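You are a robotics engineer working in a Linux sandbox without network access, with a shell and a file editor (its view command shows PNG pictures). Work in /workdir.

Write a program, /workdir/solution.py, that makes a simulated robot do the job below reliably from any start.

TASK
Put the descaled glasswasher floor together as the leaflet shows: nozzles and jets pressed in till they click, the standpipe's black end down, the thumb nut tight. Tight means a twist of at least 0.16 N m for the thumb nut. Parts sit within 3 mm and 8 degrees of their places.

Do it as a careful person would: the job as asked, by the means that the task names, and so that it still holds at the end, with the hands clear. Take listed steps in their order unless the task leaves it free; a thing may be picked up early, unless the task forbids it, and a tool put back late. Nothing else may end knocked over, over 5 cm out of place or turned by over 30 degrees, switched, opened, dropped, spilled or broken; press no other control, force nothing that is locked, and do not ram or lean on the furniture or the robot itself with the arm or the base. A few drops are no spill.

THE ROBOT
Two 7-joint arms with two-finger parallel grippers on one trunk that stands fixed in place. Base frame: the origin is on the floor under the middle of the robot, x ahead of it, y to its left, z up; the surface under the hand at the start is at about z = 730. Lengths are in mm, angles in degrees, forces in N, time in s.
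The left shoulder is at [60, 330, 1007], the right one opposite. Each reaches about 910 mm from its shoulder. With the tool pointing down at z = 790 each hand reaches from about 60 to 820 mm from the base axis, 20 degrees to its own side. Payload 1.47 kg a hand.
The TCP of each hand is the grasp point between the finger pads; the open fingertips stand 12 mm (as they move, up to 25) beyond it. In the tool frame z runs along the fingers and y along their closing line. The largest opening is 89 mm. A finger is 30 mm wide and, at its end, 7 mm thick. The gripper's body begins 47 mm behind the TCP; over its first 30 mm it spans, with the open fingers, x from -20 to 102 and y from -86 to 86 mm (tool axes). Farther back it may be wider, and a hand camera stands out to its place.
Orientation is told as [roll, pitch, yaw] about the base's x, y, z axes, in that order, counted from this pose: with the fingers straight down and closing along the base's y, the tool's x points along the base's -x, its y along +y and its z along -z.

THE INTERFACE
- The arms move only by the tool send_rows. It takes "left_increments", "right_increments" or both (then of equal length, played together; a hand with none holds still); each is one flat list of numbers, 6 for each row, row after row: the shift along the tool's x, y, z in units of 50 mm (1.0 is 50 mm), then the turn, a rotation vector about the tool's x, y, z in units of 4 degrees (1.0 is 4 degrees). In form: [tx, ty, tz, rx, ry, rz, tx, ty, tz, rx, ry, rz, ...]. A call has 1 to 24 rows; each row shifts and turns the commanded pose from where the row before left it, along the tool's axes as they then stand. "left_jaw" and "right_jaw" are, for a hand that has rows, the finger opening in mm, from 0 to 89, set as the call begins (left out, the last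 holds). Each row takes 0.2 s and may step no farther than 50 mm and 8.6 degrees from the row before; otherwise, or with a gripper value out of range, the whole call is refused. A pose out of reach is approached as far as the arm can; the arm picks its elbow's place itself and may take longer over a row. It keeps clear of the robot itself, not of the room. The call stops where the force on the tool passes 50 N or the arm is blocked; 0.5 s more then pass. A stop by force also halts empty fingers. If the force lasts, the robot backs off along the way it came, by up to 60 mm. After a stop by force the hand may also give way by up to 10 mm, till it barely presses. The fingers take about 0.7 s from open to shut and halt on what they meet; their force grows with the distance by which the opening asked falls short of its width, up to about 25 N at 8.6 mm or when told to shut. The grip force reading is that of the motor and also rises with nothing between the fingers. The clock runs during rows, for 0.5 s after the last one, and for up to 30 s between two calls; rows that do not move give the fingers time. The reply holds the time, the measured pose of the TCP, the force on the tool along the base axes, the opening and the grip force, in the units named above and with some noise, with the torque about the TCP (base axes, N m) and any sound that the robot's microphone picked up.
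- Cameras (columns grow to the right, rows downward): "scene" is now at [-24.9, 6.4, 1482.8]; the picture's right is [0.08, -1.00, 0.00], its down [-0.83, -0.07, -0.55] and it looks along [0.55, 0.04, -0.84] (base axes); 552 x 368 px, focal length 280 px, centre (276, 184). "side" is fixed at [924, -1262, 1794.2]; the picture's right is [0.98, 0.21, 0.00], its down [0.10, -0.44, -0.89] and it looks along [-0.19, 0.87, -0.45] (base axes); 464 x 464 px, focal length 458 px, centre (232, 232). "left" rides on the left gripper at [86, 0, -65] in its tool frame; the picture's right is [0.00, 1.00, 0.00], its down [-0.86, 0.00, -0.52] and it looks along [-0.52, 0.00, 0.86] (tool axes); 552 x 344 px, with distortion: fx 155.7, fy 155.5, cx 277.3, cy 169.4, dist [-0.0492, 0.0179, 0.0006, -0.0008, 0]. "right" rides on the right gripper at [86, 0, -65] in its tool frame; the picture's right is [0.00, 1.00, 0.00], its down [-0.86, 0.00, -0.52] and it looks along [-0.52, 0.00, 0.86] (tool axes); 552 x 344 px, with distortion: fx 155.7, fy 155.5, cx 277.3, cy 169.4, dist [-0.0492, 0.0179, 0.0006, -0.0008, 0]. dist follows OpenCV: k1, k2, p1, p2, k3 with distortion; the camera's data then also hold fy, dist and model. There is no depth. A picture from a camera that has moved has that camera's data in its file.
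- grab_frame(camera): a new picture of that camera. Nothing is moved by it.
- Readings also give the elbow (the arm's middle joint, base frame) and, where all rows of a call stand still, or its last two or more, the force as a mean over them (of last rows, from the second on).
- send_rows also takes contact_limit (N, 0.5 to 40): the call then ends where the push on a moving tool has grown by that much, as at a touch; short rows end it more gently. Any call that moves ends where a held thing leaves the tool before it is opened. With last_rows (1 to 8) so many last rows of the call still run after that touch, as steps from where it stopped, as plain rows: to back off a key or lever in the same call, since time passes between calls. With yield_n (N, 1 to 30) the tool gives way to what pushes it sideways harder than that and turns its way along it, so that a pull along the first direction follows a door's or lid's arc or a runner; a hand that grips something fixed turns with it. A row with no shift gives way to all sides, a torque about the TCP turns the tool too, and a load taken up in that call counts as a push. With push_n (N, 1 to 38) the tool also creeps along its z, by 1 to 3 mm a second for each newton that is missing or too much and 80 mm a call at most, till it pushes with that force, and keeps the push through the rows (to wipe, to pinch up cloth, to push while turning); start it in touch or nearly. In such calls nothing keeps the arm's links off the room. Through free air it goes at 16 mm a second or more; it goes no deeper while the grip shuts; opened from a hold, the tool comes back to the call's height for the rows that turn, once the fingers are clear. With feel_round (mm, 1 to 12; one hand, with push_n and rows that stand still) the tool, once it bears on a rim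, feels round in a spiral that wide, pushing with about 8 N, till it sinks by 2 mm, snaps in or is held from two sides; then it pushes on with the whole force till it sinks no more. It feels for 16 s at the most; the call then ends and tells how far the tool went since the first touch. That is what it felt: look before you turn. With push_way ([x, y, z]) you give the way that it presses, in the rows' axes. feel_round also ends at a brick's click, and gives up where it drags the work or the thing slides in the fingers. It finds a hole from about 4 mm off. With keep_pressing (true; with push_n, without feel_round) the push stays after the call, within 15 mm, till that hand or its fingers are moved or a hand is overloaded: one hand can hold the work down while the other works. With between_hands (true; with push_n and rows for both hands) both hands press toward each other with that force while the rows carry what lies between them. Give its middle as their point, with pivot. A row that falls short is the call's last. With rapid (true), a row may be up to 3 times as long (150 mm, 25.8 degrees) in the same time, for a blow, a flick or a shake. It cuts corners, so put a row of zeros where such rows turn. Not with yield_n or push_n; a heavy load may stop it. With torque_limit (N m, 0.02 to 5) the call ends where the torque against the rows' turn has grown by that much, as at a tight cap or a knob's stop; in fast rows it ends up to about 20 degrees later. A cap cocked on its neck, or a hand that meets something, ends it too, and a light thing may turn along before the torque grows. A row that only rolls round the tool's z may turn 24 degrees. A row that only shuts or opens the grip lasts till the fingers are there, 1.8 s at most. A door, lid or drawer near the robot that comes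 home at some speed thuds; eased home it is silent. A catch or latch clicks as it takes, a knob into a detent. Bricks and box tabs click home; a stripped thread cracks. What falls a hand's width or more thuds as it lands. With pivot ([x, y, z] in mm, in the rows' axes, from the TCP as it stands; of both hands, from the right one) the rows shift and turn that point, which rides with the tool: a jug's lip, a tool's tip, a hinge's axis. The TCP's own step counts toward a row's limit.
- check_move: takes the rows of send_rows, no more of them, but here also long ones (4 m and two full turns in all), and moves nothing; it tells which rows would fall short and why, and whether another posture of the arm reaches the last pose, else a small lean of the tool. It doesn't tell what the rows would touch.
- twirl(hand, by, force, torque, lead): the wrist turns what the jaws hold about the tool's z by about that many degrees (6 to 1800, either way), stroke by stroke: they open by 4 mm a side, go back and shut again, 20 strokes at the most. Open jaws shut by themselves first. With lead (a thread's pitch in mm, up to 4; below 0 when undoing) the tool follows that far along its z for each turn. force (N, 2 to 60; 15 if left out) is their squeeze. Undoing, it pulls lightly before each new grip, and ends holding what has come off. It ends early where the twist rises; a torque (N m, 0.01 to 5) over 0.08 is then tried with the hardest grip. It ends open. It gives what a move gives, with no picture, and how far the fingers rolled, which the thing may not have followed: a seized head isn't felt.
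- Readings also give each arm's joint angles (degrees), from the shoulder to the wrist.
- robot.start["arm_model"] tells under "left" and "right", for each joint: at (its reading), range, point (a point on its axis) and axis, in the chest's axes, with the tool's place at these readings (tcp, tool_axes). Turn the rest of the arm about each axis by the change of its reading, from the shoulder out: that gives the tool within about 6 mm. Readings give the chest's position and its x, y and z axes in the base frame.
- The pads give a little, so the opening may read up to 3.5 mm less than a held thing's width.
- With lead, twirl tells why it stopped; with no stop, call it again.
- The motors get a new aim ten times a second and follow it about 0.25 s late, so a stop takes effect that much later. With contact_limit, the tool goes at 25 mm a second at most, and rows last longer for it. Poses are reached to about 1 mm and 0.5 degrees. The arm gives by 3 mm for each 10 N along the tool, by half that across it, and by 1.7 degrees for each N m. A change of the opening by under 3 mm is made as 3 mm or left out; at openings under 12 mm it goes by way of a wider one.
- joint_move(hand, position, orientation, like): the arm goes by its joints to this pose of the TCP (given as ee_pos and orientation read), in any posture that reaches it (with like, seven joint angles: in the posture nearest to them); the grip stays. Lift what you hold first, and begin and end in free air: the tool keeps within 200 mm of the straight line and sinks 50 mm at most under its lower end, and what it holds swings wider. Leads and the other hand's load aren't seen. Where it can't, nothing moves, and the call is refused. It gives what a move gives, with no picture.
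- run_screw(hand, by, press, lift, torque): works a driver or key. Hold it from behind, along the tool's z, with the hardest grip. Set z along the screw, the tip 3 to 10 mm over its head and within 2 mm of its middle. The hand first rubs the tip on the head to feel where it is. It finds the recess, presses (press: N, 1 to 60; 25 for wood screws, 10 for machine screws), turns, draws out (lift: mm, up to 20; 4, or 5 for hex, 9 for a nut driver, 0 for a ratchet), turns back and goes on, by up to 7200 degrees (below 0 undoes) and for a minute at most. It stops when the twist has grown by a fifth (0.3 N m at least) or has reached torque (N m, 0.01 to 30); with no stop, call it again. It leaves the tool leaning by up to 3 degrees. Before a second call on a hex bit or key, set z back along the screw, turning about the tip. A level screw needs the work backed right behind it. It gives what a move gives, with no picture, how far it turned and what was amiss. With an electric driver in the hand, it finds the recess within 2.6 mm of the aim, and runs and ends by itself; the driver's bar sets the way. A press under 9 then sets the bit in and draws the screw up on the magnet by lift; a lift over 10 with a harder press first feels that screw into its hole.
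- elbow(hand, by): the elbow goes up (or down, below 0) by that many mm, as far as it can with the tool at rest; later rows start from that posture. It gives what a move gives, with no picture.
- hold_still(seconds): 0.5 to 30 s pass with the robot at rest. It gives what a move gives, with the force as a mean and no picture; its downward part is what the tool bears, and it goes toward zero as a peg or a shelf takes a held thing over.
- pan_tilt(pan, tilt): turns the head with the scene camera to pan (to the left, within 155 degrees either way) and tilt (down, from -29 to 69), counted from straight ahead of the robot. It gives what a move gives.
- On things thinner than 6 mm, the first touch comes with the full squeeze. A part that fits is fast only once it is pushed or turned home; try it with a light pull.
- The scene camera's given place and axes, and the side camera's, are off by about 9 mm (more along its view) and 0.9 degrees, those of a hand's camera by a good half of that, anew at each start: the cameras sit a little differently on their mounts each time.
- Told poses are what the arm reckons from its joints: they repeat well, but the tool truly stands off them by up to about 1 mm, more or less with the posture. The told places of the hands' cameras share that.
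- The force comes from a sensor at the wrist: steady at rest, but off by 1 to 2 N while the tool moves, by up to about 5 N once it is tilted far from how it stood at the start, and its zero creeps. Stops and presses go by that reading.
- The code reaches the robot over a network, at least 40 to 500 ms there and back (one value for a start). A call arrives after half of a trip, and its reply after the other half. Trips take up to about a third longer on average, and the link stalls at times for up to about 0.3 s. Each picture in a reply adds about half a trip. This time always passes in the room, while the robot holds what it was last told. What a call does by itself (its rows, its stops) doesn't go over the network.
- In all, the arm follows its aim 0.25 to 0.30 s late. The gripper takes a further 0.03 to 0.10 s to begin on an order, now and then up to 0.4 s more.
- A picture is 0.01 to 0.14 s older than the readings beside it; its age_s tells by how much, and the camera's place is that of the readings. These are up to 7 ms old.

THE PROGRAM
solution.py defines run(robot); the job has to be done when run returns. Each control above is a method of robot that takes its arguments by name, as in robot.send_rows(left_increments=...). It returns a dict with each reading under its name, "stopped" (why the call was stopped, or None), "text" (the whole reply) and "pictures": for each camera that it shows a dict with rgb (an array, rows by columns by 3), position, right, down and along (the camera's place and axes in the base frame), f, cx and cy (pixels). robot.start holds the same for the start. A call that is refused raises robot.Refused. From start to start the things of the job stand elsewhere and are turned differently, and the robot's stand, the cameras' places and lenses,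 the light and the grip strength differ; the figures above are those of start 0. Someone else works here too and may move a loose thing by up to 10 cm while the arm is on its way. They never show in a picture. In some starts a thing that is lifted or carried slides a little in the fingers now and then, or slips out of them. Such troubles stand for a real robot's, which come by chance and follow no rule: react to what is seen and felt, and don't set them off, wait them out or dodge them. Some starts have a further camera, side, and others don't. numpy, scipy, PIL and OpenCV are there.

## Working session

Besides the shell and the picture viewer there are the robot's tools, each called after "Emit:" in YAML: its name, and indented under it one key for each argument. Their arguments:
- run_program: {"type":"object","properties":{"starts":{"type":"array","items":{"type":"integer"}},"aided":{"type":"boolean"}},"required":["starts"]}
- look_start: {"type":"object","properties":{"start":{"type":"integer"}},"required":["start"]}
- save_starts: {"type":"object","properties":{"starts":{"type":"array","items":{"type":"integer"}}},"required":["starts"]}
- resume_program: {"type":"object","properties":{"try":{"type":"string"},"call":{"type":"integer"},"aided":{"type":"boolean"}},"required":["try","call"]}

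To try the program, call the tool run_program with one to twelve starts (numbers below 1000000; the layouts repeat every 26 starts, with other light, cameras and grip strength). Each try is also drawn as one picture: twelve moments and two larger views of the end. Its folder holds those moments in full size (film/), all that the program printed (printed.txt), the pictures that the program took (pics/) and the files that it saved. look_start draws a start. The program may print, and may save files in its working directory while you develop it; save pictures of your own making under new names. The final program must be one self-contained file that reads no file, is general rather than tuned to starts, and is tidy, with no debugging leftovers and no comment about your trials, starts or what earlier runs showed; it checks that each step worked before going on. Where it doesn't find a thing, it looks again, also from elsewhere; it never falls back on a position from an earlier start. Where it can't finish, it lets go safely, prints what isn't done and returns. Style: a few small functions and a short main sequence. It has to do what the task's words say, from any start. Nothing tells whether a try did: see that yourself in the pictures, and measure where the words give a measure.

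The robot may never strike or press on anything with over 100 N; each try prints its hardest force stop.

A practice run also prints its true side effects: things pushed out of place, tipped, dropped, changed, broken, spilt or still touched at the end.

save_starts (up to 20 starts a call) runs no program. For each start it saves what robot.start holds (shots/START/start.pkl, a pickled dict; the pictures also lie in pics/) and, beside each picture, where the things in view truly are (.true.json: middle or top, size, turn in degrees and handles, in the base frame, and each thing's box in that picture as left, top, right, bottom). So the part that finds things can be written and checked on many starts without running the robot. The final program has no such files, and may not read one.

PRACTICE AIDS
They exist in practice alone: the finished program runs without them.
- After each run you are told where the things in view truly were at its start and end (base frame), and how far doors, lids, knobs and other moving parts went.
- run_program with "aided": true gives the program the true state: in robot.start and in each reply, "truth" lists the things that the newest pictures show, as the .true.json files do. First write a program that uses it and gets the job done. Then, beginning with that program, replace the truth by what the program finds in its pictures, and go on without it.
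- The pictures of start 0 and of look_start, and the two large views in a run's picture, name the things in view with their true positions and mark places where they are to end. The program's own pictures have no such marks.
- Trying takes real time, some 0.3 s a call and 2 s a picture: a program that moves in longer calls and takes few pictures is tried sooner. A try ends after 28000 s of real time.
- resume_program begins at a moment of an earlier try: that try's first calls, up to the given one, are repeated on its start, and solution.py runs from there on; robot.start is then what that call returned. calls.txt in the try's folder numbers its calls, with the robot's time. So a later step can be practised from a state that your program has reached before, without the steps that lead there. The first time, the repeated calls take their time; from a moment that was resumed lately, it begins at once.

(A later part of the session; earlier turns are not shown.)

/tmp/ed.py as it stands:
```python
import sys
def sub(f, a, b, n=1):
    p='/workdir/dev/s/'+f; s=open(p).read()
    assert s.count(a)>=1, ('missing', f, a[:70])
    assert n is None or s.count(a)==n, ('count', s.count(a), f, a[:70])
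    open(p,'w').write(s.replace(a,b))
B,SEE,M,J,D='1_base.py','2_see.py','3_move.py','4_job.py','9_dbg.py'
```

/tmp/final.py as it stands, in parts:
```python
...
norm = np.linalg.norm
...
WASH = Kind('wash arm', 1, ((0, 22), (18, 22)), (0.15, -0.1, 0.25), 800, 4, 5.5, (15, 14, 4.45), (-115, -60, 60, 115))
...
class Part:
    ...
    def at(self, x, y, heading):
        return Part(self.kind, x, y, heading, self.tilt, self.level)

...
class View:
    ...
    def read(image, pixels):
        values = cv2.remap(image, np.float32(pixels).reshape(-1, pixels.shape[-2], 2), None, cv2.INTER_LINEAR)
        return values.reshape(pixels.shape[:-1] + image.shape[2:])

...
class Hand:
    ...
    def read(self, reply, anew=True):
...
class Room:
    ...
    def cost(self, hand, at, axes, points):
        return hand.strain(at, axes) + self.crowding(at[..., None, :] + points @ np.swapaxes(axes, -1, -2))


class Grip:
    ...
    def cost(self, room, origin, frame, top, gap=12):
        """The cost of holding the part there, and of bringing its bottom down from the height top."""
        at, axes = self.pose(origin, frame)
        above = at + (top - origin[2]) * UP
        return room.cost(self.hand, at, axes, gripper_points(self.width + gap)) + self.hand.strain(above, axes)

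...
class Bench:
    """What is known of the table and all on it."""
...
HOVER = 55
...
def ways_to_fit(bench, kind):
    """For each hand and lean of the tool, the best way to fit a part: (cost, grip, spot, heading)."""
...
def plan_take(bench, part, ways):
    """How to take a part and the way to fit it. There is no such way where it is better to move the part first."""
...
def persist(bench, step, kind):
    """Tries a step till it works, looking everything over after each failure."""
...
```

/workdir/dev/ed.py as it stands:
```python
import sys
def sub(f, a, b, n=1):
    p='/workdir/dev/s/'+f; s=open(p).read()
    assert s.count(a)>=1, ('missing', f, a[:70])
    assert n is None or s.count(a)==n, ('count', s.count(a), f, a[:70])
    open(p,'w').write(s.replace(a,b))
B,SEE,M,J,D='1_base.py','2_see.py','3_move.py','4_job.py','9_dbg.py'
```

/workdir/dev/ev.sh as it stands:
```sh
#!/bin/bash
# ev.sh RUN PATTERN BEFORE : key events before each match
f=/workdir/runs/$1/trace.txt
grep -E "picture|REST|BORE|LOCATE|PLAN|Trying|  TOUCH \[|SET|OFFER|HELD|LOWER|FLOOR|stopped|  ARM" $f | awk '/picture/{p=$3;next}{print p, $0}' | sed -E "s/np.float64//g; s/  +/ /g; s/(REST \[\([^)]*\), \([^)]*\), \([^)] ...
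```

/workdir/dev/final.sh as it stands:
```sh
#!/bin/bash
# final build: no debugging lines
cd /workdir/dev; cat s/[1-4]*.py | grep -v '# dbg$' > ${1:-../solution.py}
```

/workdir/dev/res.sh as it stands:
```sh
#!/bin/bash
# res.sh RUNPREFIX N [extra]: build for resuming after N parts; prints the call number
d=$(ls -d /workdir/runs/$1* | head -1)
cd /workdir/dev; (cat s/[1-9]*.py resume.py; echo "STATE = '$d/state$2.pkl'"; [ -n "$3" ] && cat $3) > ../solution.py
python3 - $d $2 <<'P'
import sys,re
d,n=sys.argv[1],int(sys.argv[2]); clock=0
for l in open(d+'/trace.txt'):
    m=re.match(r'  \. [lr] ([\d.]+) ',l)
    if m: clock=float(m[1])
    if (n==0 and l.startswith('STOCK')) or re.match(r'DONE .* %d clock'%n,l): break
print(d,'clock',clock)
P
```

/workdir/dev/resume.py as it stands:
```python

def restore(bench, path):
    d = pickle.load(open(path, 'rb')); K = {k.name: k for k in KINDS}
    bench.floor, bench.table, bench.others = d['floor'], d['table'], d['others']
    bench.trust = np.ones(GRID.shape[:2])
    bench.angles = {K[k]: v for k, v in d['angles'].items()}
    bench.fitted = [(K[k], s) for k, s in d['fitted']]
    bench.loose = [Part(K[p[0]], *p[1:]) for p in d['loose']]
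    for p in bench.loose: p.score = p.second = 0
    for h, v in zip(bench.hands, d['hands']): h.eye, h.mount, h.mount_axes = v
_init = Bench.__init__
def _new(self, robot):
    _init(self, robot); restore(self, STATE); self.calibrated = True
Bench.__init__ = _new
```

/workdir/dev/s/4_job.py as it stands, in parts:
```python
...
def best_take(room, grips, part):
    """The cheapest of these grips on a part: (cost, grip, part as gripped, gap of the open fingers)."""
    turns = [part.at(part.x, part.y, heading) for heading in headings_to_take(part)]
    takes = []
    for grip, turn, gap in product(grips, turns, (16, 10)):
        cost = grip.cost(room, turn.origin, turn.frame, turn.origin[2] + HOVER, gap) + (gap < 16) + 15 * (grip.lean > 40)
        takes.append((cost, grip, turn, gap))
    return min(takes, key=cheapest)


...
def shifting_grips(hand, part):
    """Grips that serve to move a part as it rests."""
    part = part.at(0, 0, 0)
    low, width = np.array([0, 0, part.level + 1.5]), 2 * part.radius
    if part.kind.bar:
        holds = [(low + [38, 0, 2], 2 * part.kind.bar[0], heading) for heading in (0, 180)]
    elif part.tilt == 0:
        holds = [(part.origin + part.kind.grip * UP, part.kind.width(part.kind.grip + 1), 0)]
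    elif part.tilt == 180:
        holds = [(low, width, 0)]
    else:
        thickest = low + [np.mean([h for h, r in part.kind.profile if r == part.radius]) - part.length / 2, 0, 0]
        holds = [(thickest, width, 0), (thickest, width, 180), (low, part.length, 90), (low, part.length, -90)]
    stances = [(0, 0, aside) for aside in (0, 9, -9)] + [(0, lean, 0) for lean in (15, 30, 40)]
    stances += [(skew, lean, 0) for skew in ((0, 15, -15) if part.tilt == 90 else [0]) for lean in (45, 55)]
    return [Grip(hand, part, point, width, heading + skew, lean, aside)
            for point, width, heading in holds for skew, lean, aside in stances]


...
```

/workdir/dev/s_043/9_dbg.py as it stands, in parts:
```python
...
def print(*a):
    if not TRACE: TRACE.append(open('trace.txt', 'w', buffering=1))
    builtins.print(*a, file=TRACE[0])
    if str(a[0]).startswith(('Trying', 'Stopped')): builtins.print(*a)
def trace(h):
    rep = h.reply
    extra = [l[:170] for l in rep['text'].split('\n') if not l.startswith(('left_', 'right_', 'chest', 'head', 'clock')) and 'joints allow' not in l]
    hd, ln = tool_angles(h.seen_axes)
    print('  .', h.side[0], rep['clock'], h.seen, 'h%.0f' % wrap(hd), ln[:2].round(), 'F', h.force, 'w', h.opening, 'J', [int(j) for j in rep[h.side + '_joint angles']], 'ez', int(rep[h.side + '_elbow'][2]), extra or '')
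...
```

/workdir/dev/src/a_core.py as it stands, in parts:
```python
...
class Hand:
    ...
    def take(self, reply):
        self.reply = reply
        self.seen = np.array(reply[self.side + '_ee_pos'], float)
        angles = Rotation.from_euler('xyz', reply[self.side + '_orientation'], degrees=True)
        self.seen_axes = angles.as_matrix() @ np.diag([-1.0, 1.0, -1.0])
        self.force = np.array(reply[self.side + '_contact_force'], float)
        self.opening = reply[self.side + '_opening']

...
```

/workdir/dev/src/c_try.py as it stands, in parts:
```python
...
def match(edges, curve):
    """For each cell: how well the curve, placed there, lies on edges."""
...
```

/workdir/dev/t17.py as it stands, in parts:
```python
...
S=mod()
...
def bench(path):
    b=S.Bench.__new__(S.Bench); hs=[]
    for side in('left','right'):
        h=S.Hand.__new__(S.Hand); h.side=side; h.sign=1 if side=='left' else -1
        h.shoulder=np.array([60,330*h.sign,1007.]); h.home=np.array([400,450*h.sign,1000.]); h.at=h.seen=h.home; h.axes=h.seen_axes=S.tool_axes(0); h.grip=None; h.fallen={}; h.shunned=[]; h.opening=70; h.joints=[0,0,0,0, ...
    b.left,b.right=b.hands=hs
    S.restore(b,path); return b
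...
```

```bash
cd /workdir/dev; ./ev.sh 046_start104 "SET" 5 | head -14 | cut -c1-150; cat t17.py; grep -n -A75 "TOUCH \[-0.12" /workdir/runs/046_start112/trace.txt | grep -E "slide|HELD" | cut -c1-90 | head -40
```

```text
75 REFLOOR [ 0.54 0.09 -0.11] [0. 0.71 0.87 0. 0.29 0.73]
82 LOCATE wash arm 0 [472.96 265.82 177.01] [0.75] 730.0
82 PLANS [(98.9), (97.6), (94.8)]
82 PLAN wash arm 0 right lean 0 h 177 gap 10 78.7 None
83 LOCATE wash arm 0 [473.05 265.64 176.97] [0.8] 730.0
83 SET DOWN 640.0 50.0 270
--
125 LOCATE jet 90 [318.38 456.49 36.65] [0.88] 730.0
125 PLANS [(inf), (20.8), (45.6)]
125 PLAN jet 90 left lean 0 h 37 gap 16 3.9 None
126 REST [30. 29. 9. 9. 9. 86. 41. 40. 43. 83.]
126 LOCATE jet 90 [318.33 456.38 37.6 ] [0.91] 730.0
126 SET DOWN 360.0 530.0 120
from off2 import *
import time
S=mod()
exec(open('resume.py').read(), S.__dict__)
def bench(path):
    b=S.Bench.__new__(S.Bench); hs=[]
    for side in('left','right'):
        h=S.Hand.__new__(S.Hand); h.side=side; h.sign=1 if side=='left' else -1
        h.shoulder=np.array([60,330*h.sign,1007.]); h.home=np.array([400,450*h.sign,1000.]); h.at=h.seen=h.home; h.axes=h.seen_axes=S.tool_axes(0); h.grip=None; h.fallen={}; h.shunned=[]; h.opening=70; h.joints=[0,0,0,0,0,68,0]; hs.append(h)
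    b.left,b.right=b.hands=hs
    S.restore(b,path); return b
if __name__=='__main__':
  b=bench(sys.argv[1]); print(b.floor)
  for kind in S.KINDS:
    while b.open_spots(kind):
        t=time.time(); ways=S.ways_to_fit(b,kind); t1=time.time()
        plans=[(S.best_plan(b,S.Room(b.blocks(without=[p])),p,ways),p) for p in b.loose if p.kind is kind]
        (c,take,opt),p=min(plans,key=lambda r:r[0][0])
        print(kind.name,'(%d,%d)'%(p.x,p.y),'cost %.1f'%c,'minway %.1f'%min(w[0] for w in ways),take[1].hand.side,'lean',take[1].lean,'take %.1f h%d gap%d'%(take[0],take[2].heading,take[3]),'fit %.1f'%opt[0],opt[2],round(opt[3]),'t %.1f %.1f'%(t1-t,time.time()-t1))
        b.loose.remove(p); b.fitted.append((kind,opt[2]))
        if kind.bar: b.angles[kind]=opt[3]
    if kind is S.NOZZLE: b.angles[S.WASH]=b.floor[2]
    if kind is S.JET: b.angles[S.RINSE]=b.floor[2]+90
584-  HELD nozzle [0.06 0.16] [1.]
589-    slide [-2.75  0.56 -2.82] [-1.93 -1.05  4.3 ]
591-    slide [-2.76  0.82 -2.91] [-2.84 -0.47  4.4 ]
593-    slide [-2.65  0.9  -2.91] [-2.61 -0.31  4.6 ]
595-    slide [-1.83  1.15 -3.1 ] [-2.9  -0.26  4.8 ]
597-    slide [ 2.83 -0.41 -3.32] [ 0.62 -1.03  4.9 ]
599-    slide [ 2.88 -0.12 -3.32] [ 0.24 -0.35  4.5 ]
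601-    slide [ 2.89  0.21 -3.13] [-0.8  -0.46  4.8 ]
603-    slide [ 2.86  0.37 -3.11] [-1.49  0.18  4.8 ]
605-    slide [ 2.96  1.48 -3.42] [-2.78 -0.69  5.1 ]
607-    slide [ 3.03  1.85 -3.41] [-2.59 -0.22  5.1 ]
609-    slide [ 3.05  1.73 -3.4 ] [-3.08  0.39  5.2 ]
611-    slide [ 4.68  1.72 -3.4 ] [-2.96 -0.04  5.3 ]
617-  HELD nozzle [ 0.01 -0.01] [1.]
622-    slide [-2.86  0.44 -3.01] [-1.86 -0.5   4.4 ]
624-    slide [-2.72  0.62 -3.01] [-2.79 -0.09  4.6 ]
626-    slide [-1.2   0.99 -3.21] [-2.39 -0.59  4.9 ]
628-    slide [-1.11  1.03 -3.2 ] [-2.71 -0.21  4.7 ]
630-    slide [-0.37  1.37 -3.2 ] [-3.22 -0.2   5.  ]
632-    slide [ 0.3   1.12 -3.2 ] [-3.22 -0.2   5.  ]
634-    slide [ 1.34  1.19 -3.2 ] [-3.2 -0.1  5.1]
636-    slide [ 2.16  1.15 -3.31] [-2.94  0.15  4.7 ]
638-    slide [ 2.26  1.12 -3.41] [-3.06  0.07  5.  ]
640-    slide [ 3.18  1.12 -3.11] [-3.13  0.19  5.1 ]
642-    slide [ 3.98  1.04 -3.51] [-3.47  0.06  5.3 ]
648-  HELD nozzle [-0.03 -0.03] [1.]
```

```bash
cd /workdir/dev; python3 - <<'E'
import re
L=open('/workdir/runs/046_start112/trace.txt').read().split('\n')
i=[k for k,l in enumerate(L) if 'TOUCH [-0.12' in l][0]
cur=[]
def fl():
    global cur
    if cur: print('   ',' '.join('%.1f/%.1f/%.1f'%tuple(c[:3]) for c in cur)[:230])
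    cur=[]
n=0
for l in L[i-22:]:
    if l.startswith('    slide'): cur.append([float(x) for x in re.findall(r'-?\d+\.\d*',l)])
    elif re.match(r'PLAN |  ARM|Trying|DONE|SET|  TOUCH',l):
        fl(); print(re.sub(r'\s+',' ',l.replace('np.float64',''))[:90])
        if l.startswith('DONE'): break
E
```

```text
PLAN nozzle 0 left lean 40 h 0 gap 16 5.4 ((6.0), 40, (60, 0), (372.5365950345619))
 TOUCH [-0.12 0.04 -0.4 ] [0.1 0.8 1.3]
 ARM [666.63 42.65 280.88 0.52] [0.61] [(0.5, 0.61), (-2.5, 0.54), (0.8, 0.55)]
    -2.8/0.6/-2.8 -2.8/0.8/-2.9 -2.6/0.9/-2.9 -1.8/1.1/-3.1 2.8/-0.4/-3.3 2.9/-0.1/-3.3 2.9/0.2/-3.1 2.9/0.4/-3.1 3.0/1.5/-3.4 3.0/1.9/-3.4 3.0/1.7/-3.4 4.7/1.7/-3.4
 ARM [667.12 41.83 282.69 0.8 ] [0.6] [(0.8, 0.6), (-2.9, 0.43), (2.2, 0.61)]
    -2.9/0.4/-3.0 -2.7/0.6/-3.0 -1.2/1.0/-3.2 -1.1/1.0/-3.2 -0.4/1.4/-3.2 0.3/1.1/-3.2 1.3/1.2/-3.2 2.2/1.1/-3.3 2.3/1.1/-3.4 3.2/1.1/-3.1 4.0/1.0/-3.5
 ARM [667.03 41.82 283.03 1.2 ] [0.54] [(0.0, 0.49), (-2.8, 0.43), (1.2, 0.54)]
    -3.0/0.2/-2.9 -2.8/0.9/-2.9 -2.7/1.1/-2.9 -2.0/1.2/-3.1 -1.4/1.3/-3.1 -0.4/1.1/-3.2 0.2/0.9/-3.1 1.2/1.1/-3.2 1.9/1.0/-3.2 3.1/0.8/-3.5 4.2/0.8/-3.4
 ARM [667.07 41.8 284.28 0.64] [0.62] [(0.6, 0.62), (-3.0, 0.43), (1.9, 0.58)]
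    -3.2/0.1/-2.9 -2.8/1.3/-2.8 -2.7/1.3/-2.8 -1.7/1.1/-3.2 -1.0/0.9/-3.3 -0.1/1.0/-3.2 0.2/1.0/-3.3 0.6/0.9/-3.3 1.6/0.9/-3.3 2.8/1.1/-3.4 3.5/1.1/-3.6
 ARM [666.92 42.01 284.21 0.74] [0.63] [(0.7, 0.63), (-2.0, 0.44), (1.1, 0.57)]
    -3.0/-0.2/-2.9 -2.6/0.8/-3.0 -2.5/0.9/-3.0 -2.1/0.8/-3.0 -1.5/1.1/-3.0 -0.5/1.0/-3.1 0.5/0.5/-3.2 1.7/0.6/-3.2 1.8/0.5/-3.2 3.4/1.0/-3.6 3.4/0.9/-3.6 4.1/0.8/-3.4
 TOUCH [ 0.42 -0.25 -0.11] [0.3 0.8 1.5]
 ARM [666.81 41.85 284.79 0.63] [0.59] [(0.6, 0.59), (-1.7, 0.5), (1.8, 0.56)]
    -3.1/0.6/-2.9 -2.8/0.7/-2.9 1.9/-1.6/-3.2 1.9/-1.0/-3.3 1.9/-0.6/-3.2 2.0/-0.1/-3.2 2.0/-0.2/-3.4 2.0/0.5/-3.3 2.2/0.8/-3.3 2.9/0.9/-3.5 3.7/1.1/-3.4
Trying again: the nozzle does not find its hole
SET DOWN 680.0 -190.0 300
PLAN nozzle 0 right lean 10 h 15 gap 16 0.0 ((3.3), 10, (60, 0), (374.7878086485522))
 TOUCH [0.27 0.49 0.3 ] [0. 0. 0.3]
 ARM [666.65 43.49 284.95 -0.52] [0.67] [(0.0, 0.62), (-0.5, 0.67), (2.1, 0.51)]
    -3.9/-0.1/-2.8 -2.9/-0.4/-2.9 -1.1/-0.2/-3.0 -1.1/-0.2/-3.1 1.3/-0.5/-4.4 1.4/-0.5/-4.5 1.4/-0.2/-4.6 1.4/-0.6/-4.6
DONE nozzle 11 clock 704.9 790.5
```

```bash
cd /workdir/dev; python3 - <<'E'
from ed import *
sub(J,'''        holds = [(low + [38, 0, 2], 2 * part.kind.bar[0], heading) for heading in (0, 180)]
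''','''        holds = [(low + [along, 0, 2], 2 * part.kind.bar[0], heading) for along in (38, 85, 120) for heading in (0, 180)]
''')
sub(J,'''        cost = grip.cost(room, turn.origin, turn.frame, turn.origin[2] + HOVER, gap) + (gap < 16) + 15 * (grip.lean > 40)
        takes.append((cost, grip, turn, gap))
''','''        awkward = (gap < 16) + 15 * (grip.lean > 40) + max(norm(grip.origin) - 70, 0) / 4
        takes.append((grip.cost(room, turn.origin, turn.frame, turn.origin[2] + HOVER, gap) + awkward, grip, turn, gap))
''')
E
cat > t49.py <<'E'
from t17 import *
b=bench('/workdir/runs/046_start104/state6.pkl'); print(b.floor,[k.name for k,_ in b.fitted][-1])
p=[p for p in b.loose if p.kind is S.WASH][0]; q=p.at(472.8,265.6,177); b.loose[b.loose.index(p)]=q
t=time.time(); take,opt=S.plan_take(b,q,S.ways_to_fit(b,S.WASH)); print(take[0],take[1].hand.side,take[1].lean,take[1].origin,take[2].heading,take[3],opt,time.time()-t)
E
python3 t49.py; cat trace.txt | tail -1; ./res.sh 046_start104 6; grep -E "^DONE bush" /workdir/runs/046_start104/trace.txt
```

```text
[424.67  83.95 270.02] bush
13.757728448628328 left 0 [-120.      0.     28.02] 357 16 None 6.353311538696289
PLANS [np.float64(91.7), np.float64(31.1), np.float64(44.6)]
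/workdir/runs/046_start104 clock 380.6
DONE bush 6 clock 122.1 380.6
```

```bash
cd /workdir/dev; grep -E " 380\.6 s" /workdir/runs/046_start104/calls.txt; cat > stop7.py <<'E'

def run(robot):
    bench = Bench(robot)
    persist(bench, fit_next, WASH)
E
./res.sh 046_start104 6 stop7.py
```

```text
194 380.6 s send_rows
/workdir/runs/046_start104 clock 380.6
```

Emit:
resume_program:
  try: "046_start104"
  call: 194

```text
start 104: the program ran to its end; ended at 455 s after 41 calls; force stops 0; side effects: none; picture: runs/047_start104/film.png
truly, at the start (base frame, mm): glasswasher floor middle [465.0, 50.0, 799.0], turned -90.0 degrees; filter cup middle [341.0, -155.0, 750.0], turned -20.0 degrees; strainer lid middle [313.0, -319.0, 741.0], turned 163.0 degrees; filter cup middle [644.0, -157.0, 750.0], turned -60.0 degrees; strainer lid middle [592.0, -375.0, 741.0], turned 153.0 degrees; standpipe middle [507.0, -170.0, 759.0], turned 11.0 degrees; bearing bush middle [663.0, -34.0, 737.0], turned 78.0 degrees; wash arm middle [472.0, 266.0, 739.0], turned -3.0 degrees; spacer middle [399.0, -237.0, 737.0], turned 19.0 degrees; rinse arm middle [482.0, 343.0, 738.0], turned 1.0 degrees; thrust washer middle [622.0, -298.0, 734.0], turned -62.0 degrees; wash nozzle middle [440.0, 533.0, 740.0], turned 162.0 degrees; wash nozzle middle [619.0, 470.0, 740.0], turned 173.0 degrees; wash nozzle middle [310.0, 503.0, 740.0], turned -26.0 degrees; wash nozzle middle [597.0, 524.0, 740.0], turned -41.0 degrees; rinse jet middle [314.0, 362.0, 737.0], turned -102.0 degrees
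truly, at the end (base frame, mm): glasswasher floor middle [424.0, 84.0, 799.0], turned -90.0 degrees; filter cup middle [339.0, 184.0, 757.0], turned 11.0 degrees; strainer lid middle [339.0, 184.0, 781.0], turned -137.0 degrees; filter cup middle [339.0, -16.0, 757.0], turned -30.0 degrees; strainer lid middle [339.0, -16.0, 781.0], turned -162.0 degrees; standpipe middle [509.0, -6.0, 766.0], turned 26.0 degrees; bearing bush middle [424.0, 84.0, 792.0], turned 58.0 degrees; wash arm middle [425.0, 84.0, 809.0], turned -180.0 degrees; spacer middle [399.0, -237.0, 737.0], turned 19.0 degrees; rinse arm middle [482.0, 343.0, 738.0], turned 1.0 degrees; thrust washer middle [622.0, -298.0, 734.0], turned -62.0 degrees; wash nozzle middle [440.0, 533.0, 740.0], turned 162.0 degrees; wash nozzle middle [310.0, 503.0, 740.0], turned -26.0 degrees; rinse jet middle [314.0, 362.0, 737.0], turned -102.0 degrees; rinse jet middle [318.0, 456.0, 737.0], turned -143.0 degrees; thumb nut middle [361.0, -411.0, 738.0], turned -83.0 degrees
```

```bash
cd /workdir/dev; cp -r s s_048; ./final.sh; python3 lint.py ../solution.py; grep -n -E "print\(|#|open\(|pickle" ../solution.py | grep -v -- "# ----" | cut -c1-170
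```

```text
undefined set()
uncalled run
globals unused set()
attrs unused set()
1346 lines; longest [129, 129, 128, 128, 128, 128, 128, 128] 0
18:cheapest = itemgetter(0)    # options begin with their cost
24:    profile: tuple      # (height, radius) from the bottom up
25:    colour: tuple       # log of red/green, blue/green and green, against the table
26:    seat: float         # height of its bottom when fitted
27:    grip: float         # the fingertips hold it this far above its bottom
29:    bar: tuple = ()     # an arm's half width, thickness and holes' radius
30:    holes: tuple = ()   # where these holes lie along the arm
190:# A hand's eye: the camera's shift and turn on its mount, how far bright things bloom, and the arm's offset from its readings.
450:    if tilt:    # the standpipe on its side, which is white but for its lower third
806:            if hand.joints[5] < 0 and not hand.grip:    # a wrist that is bent the other way shortens the reach
1057:    if not part.kind.bar:   # so that a false find gives way to the next best
1269:    with suppress(Trouble):     # the part is in; a hand that is stuck will show in the next step
1325:            print('Trying again:', trouble)
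1343:        print(f'Stopped, as {trouble}. Not fitted:', ', '.join(kind.name for kind in bench.missing()) or 'nothing')
```

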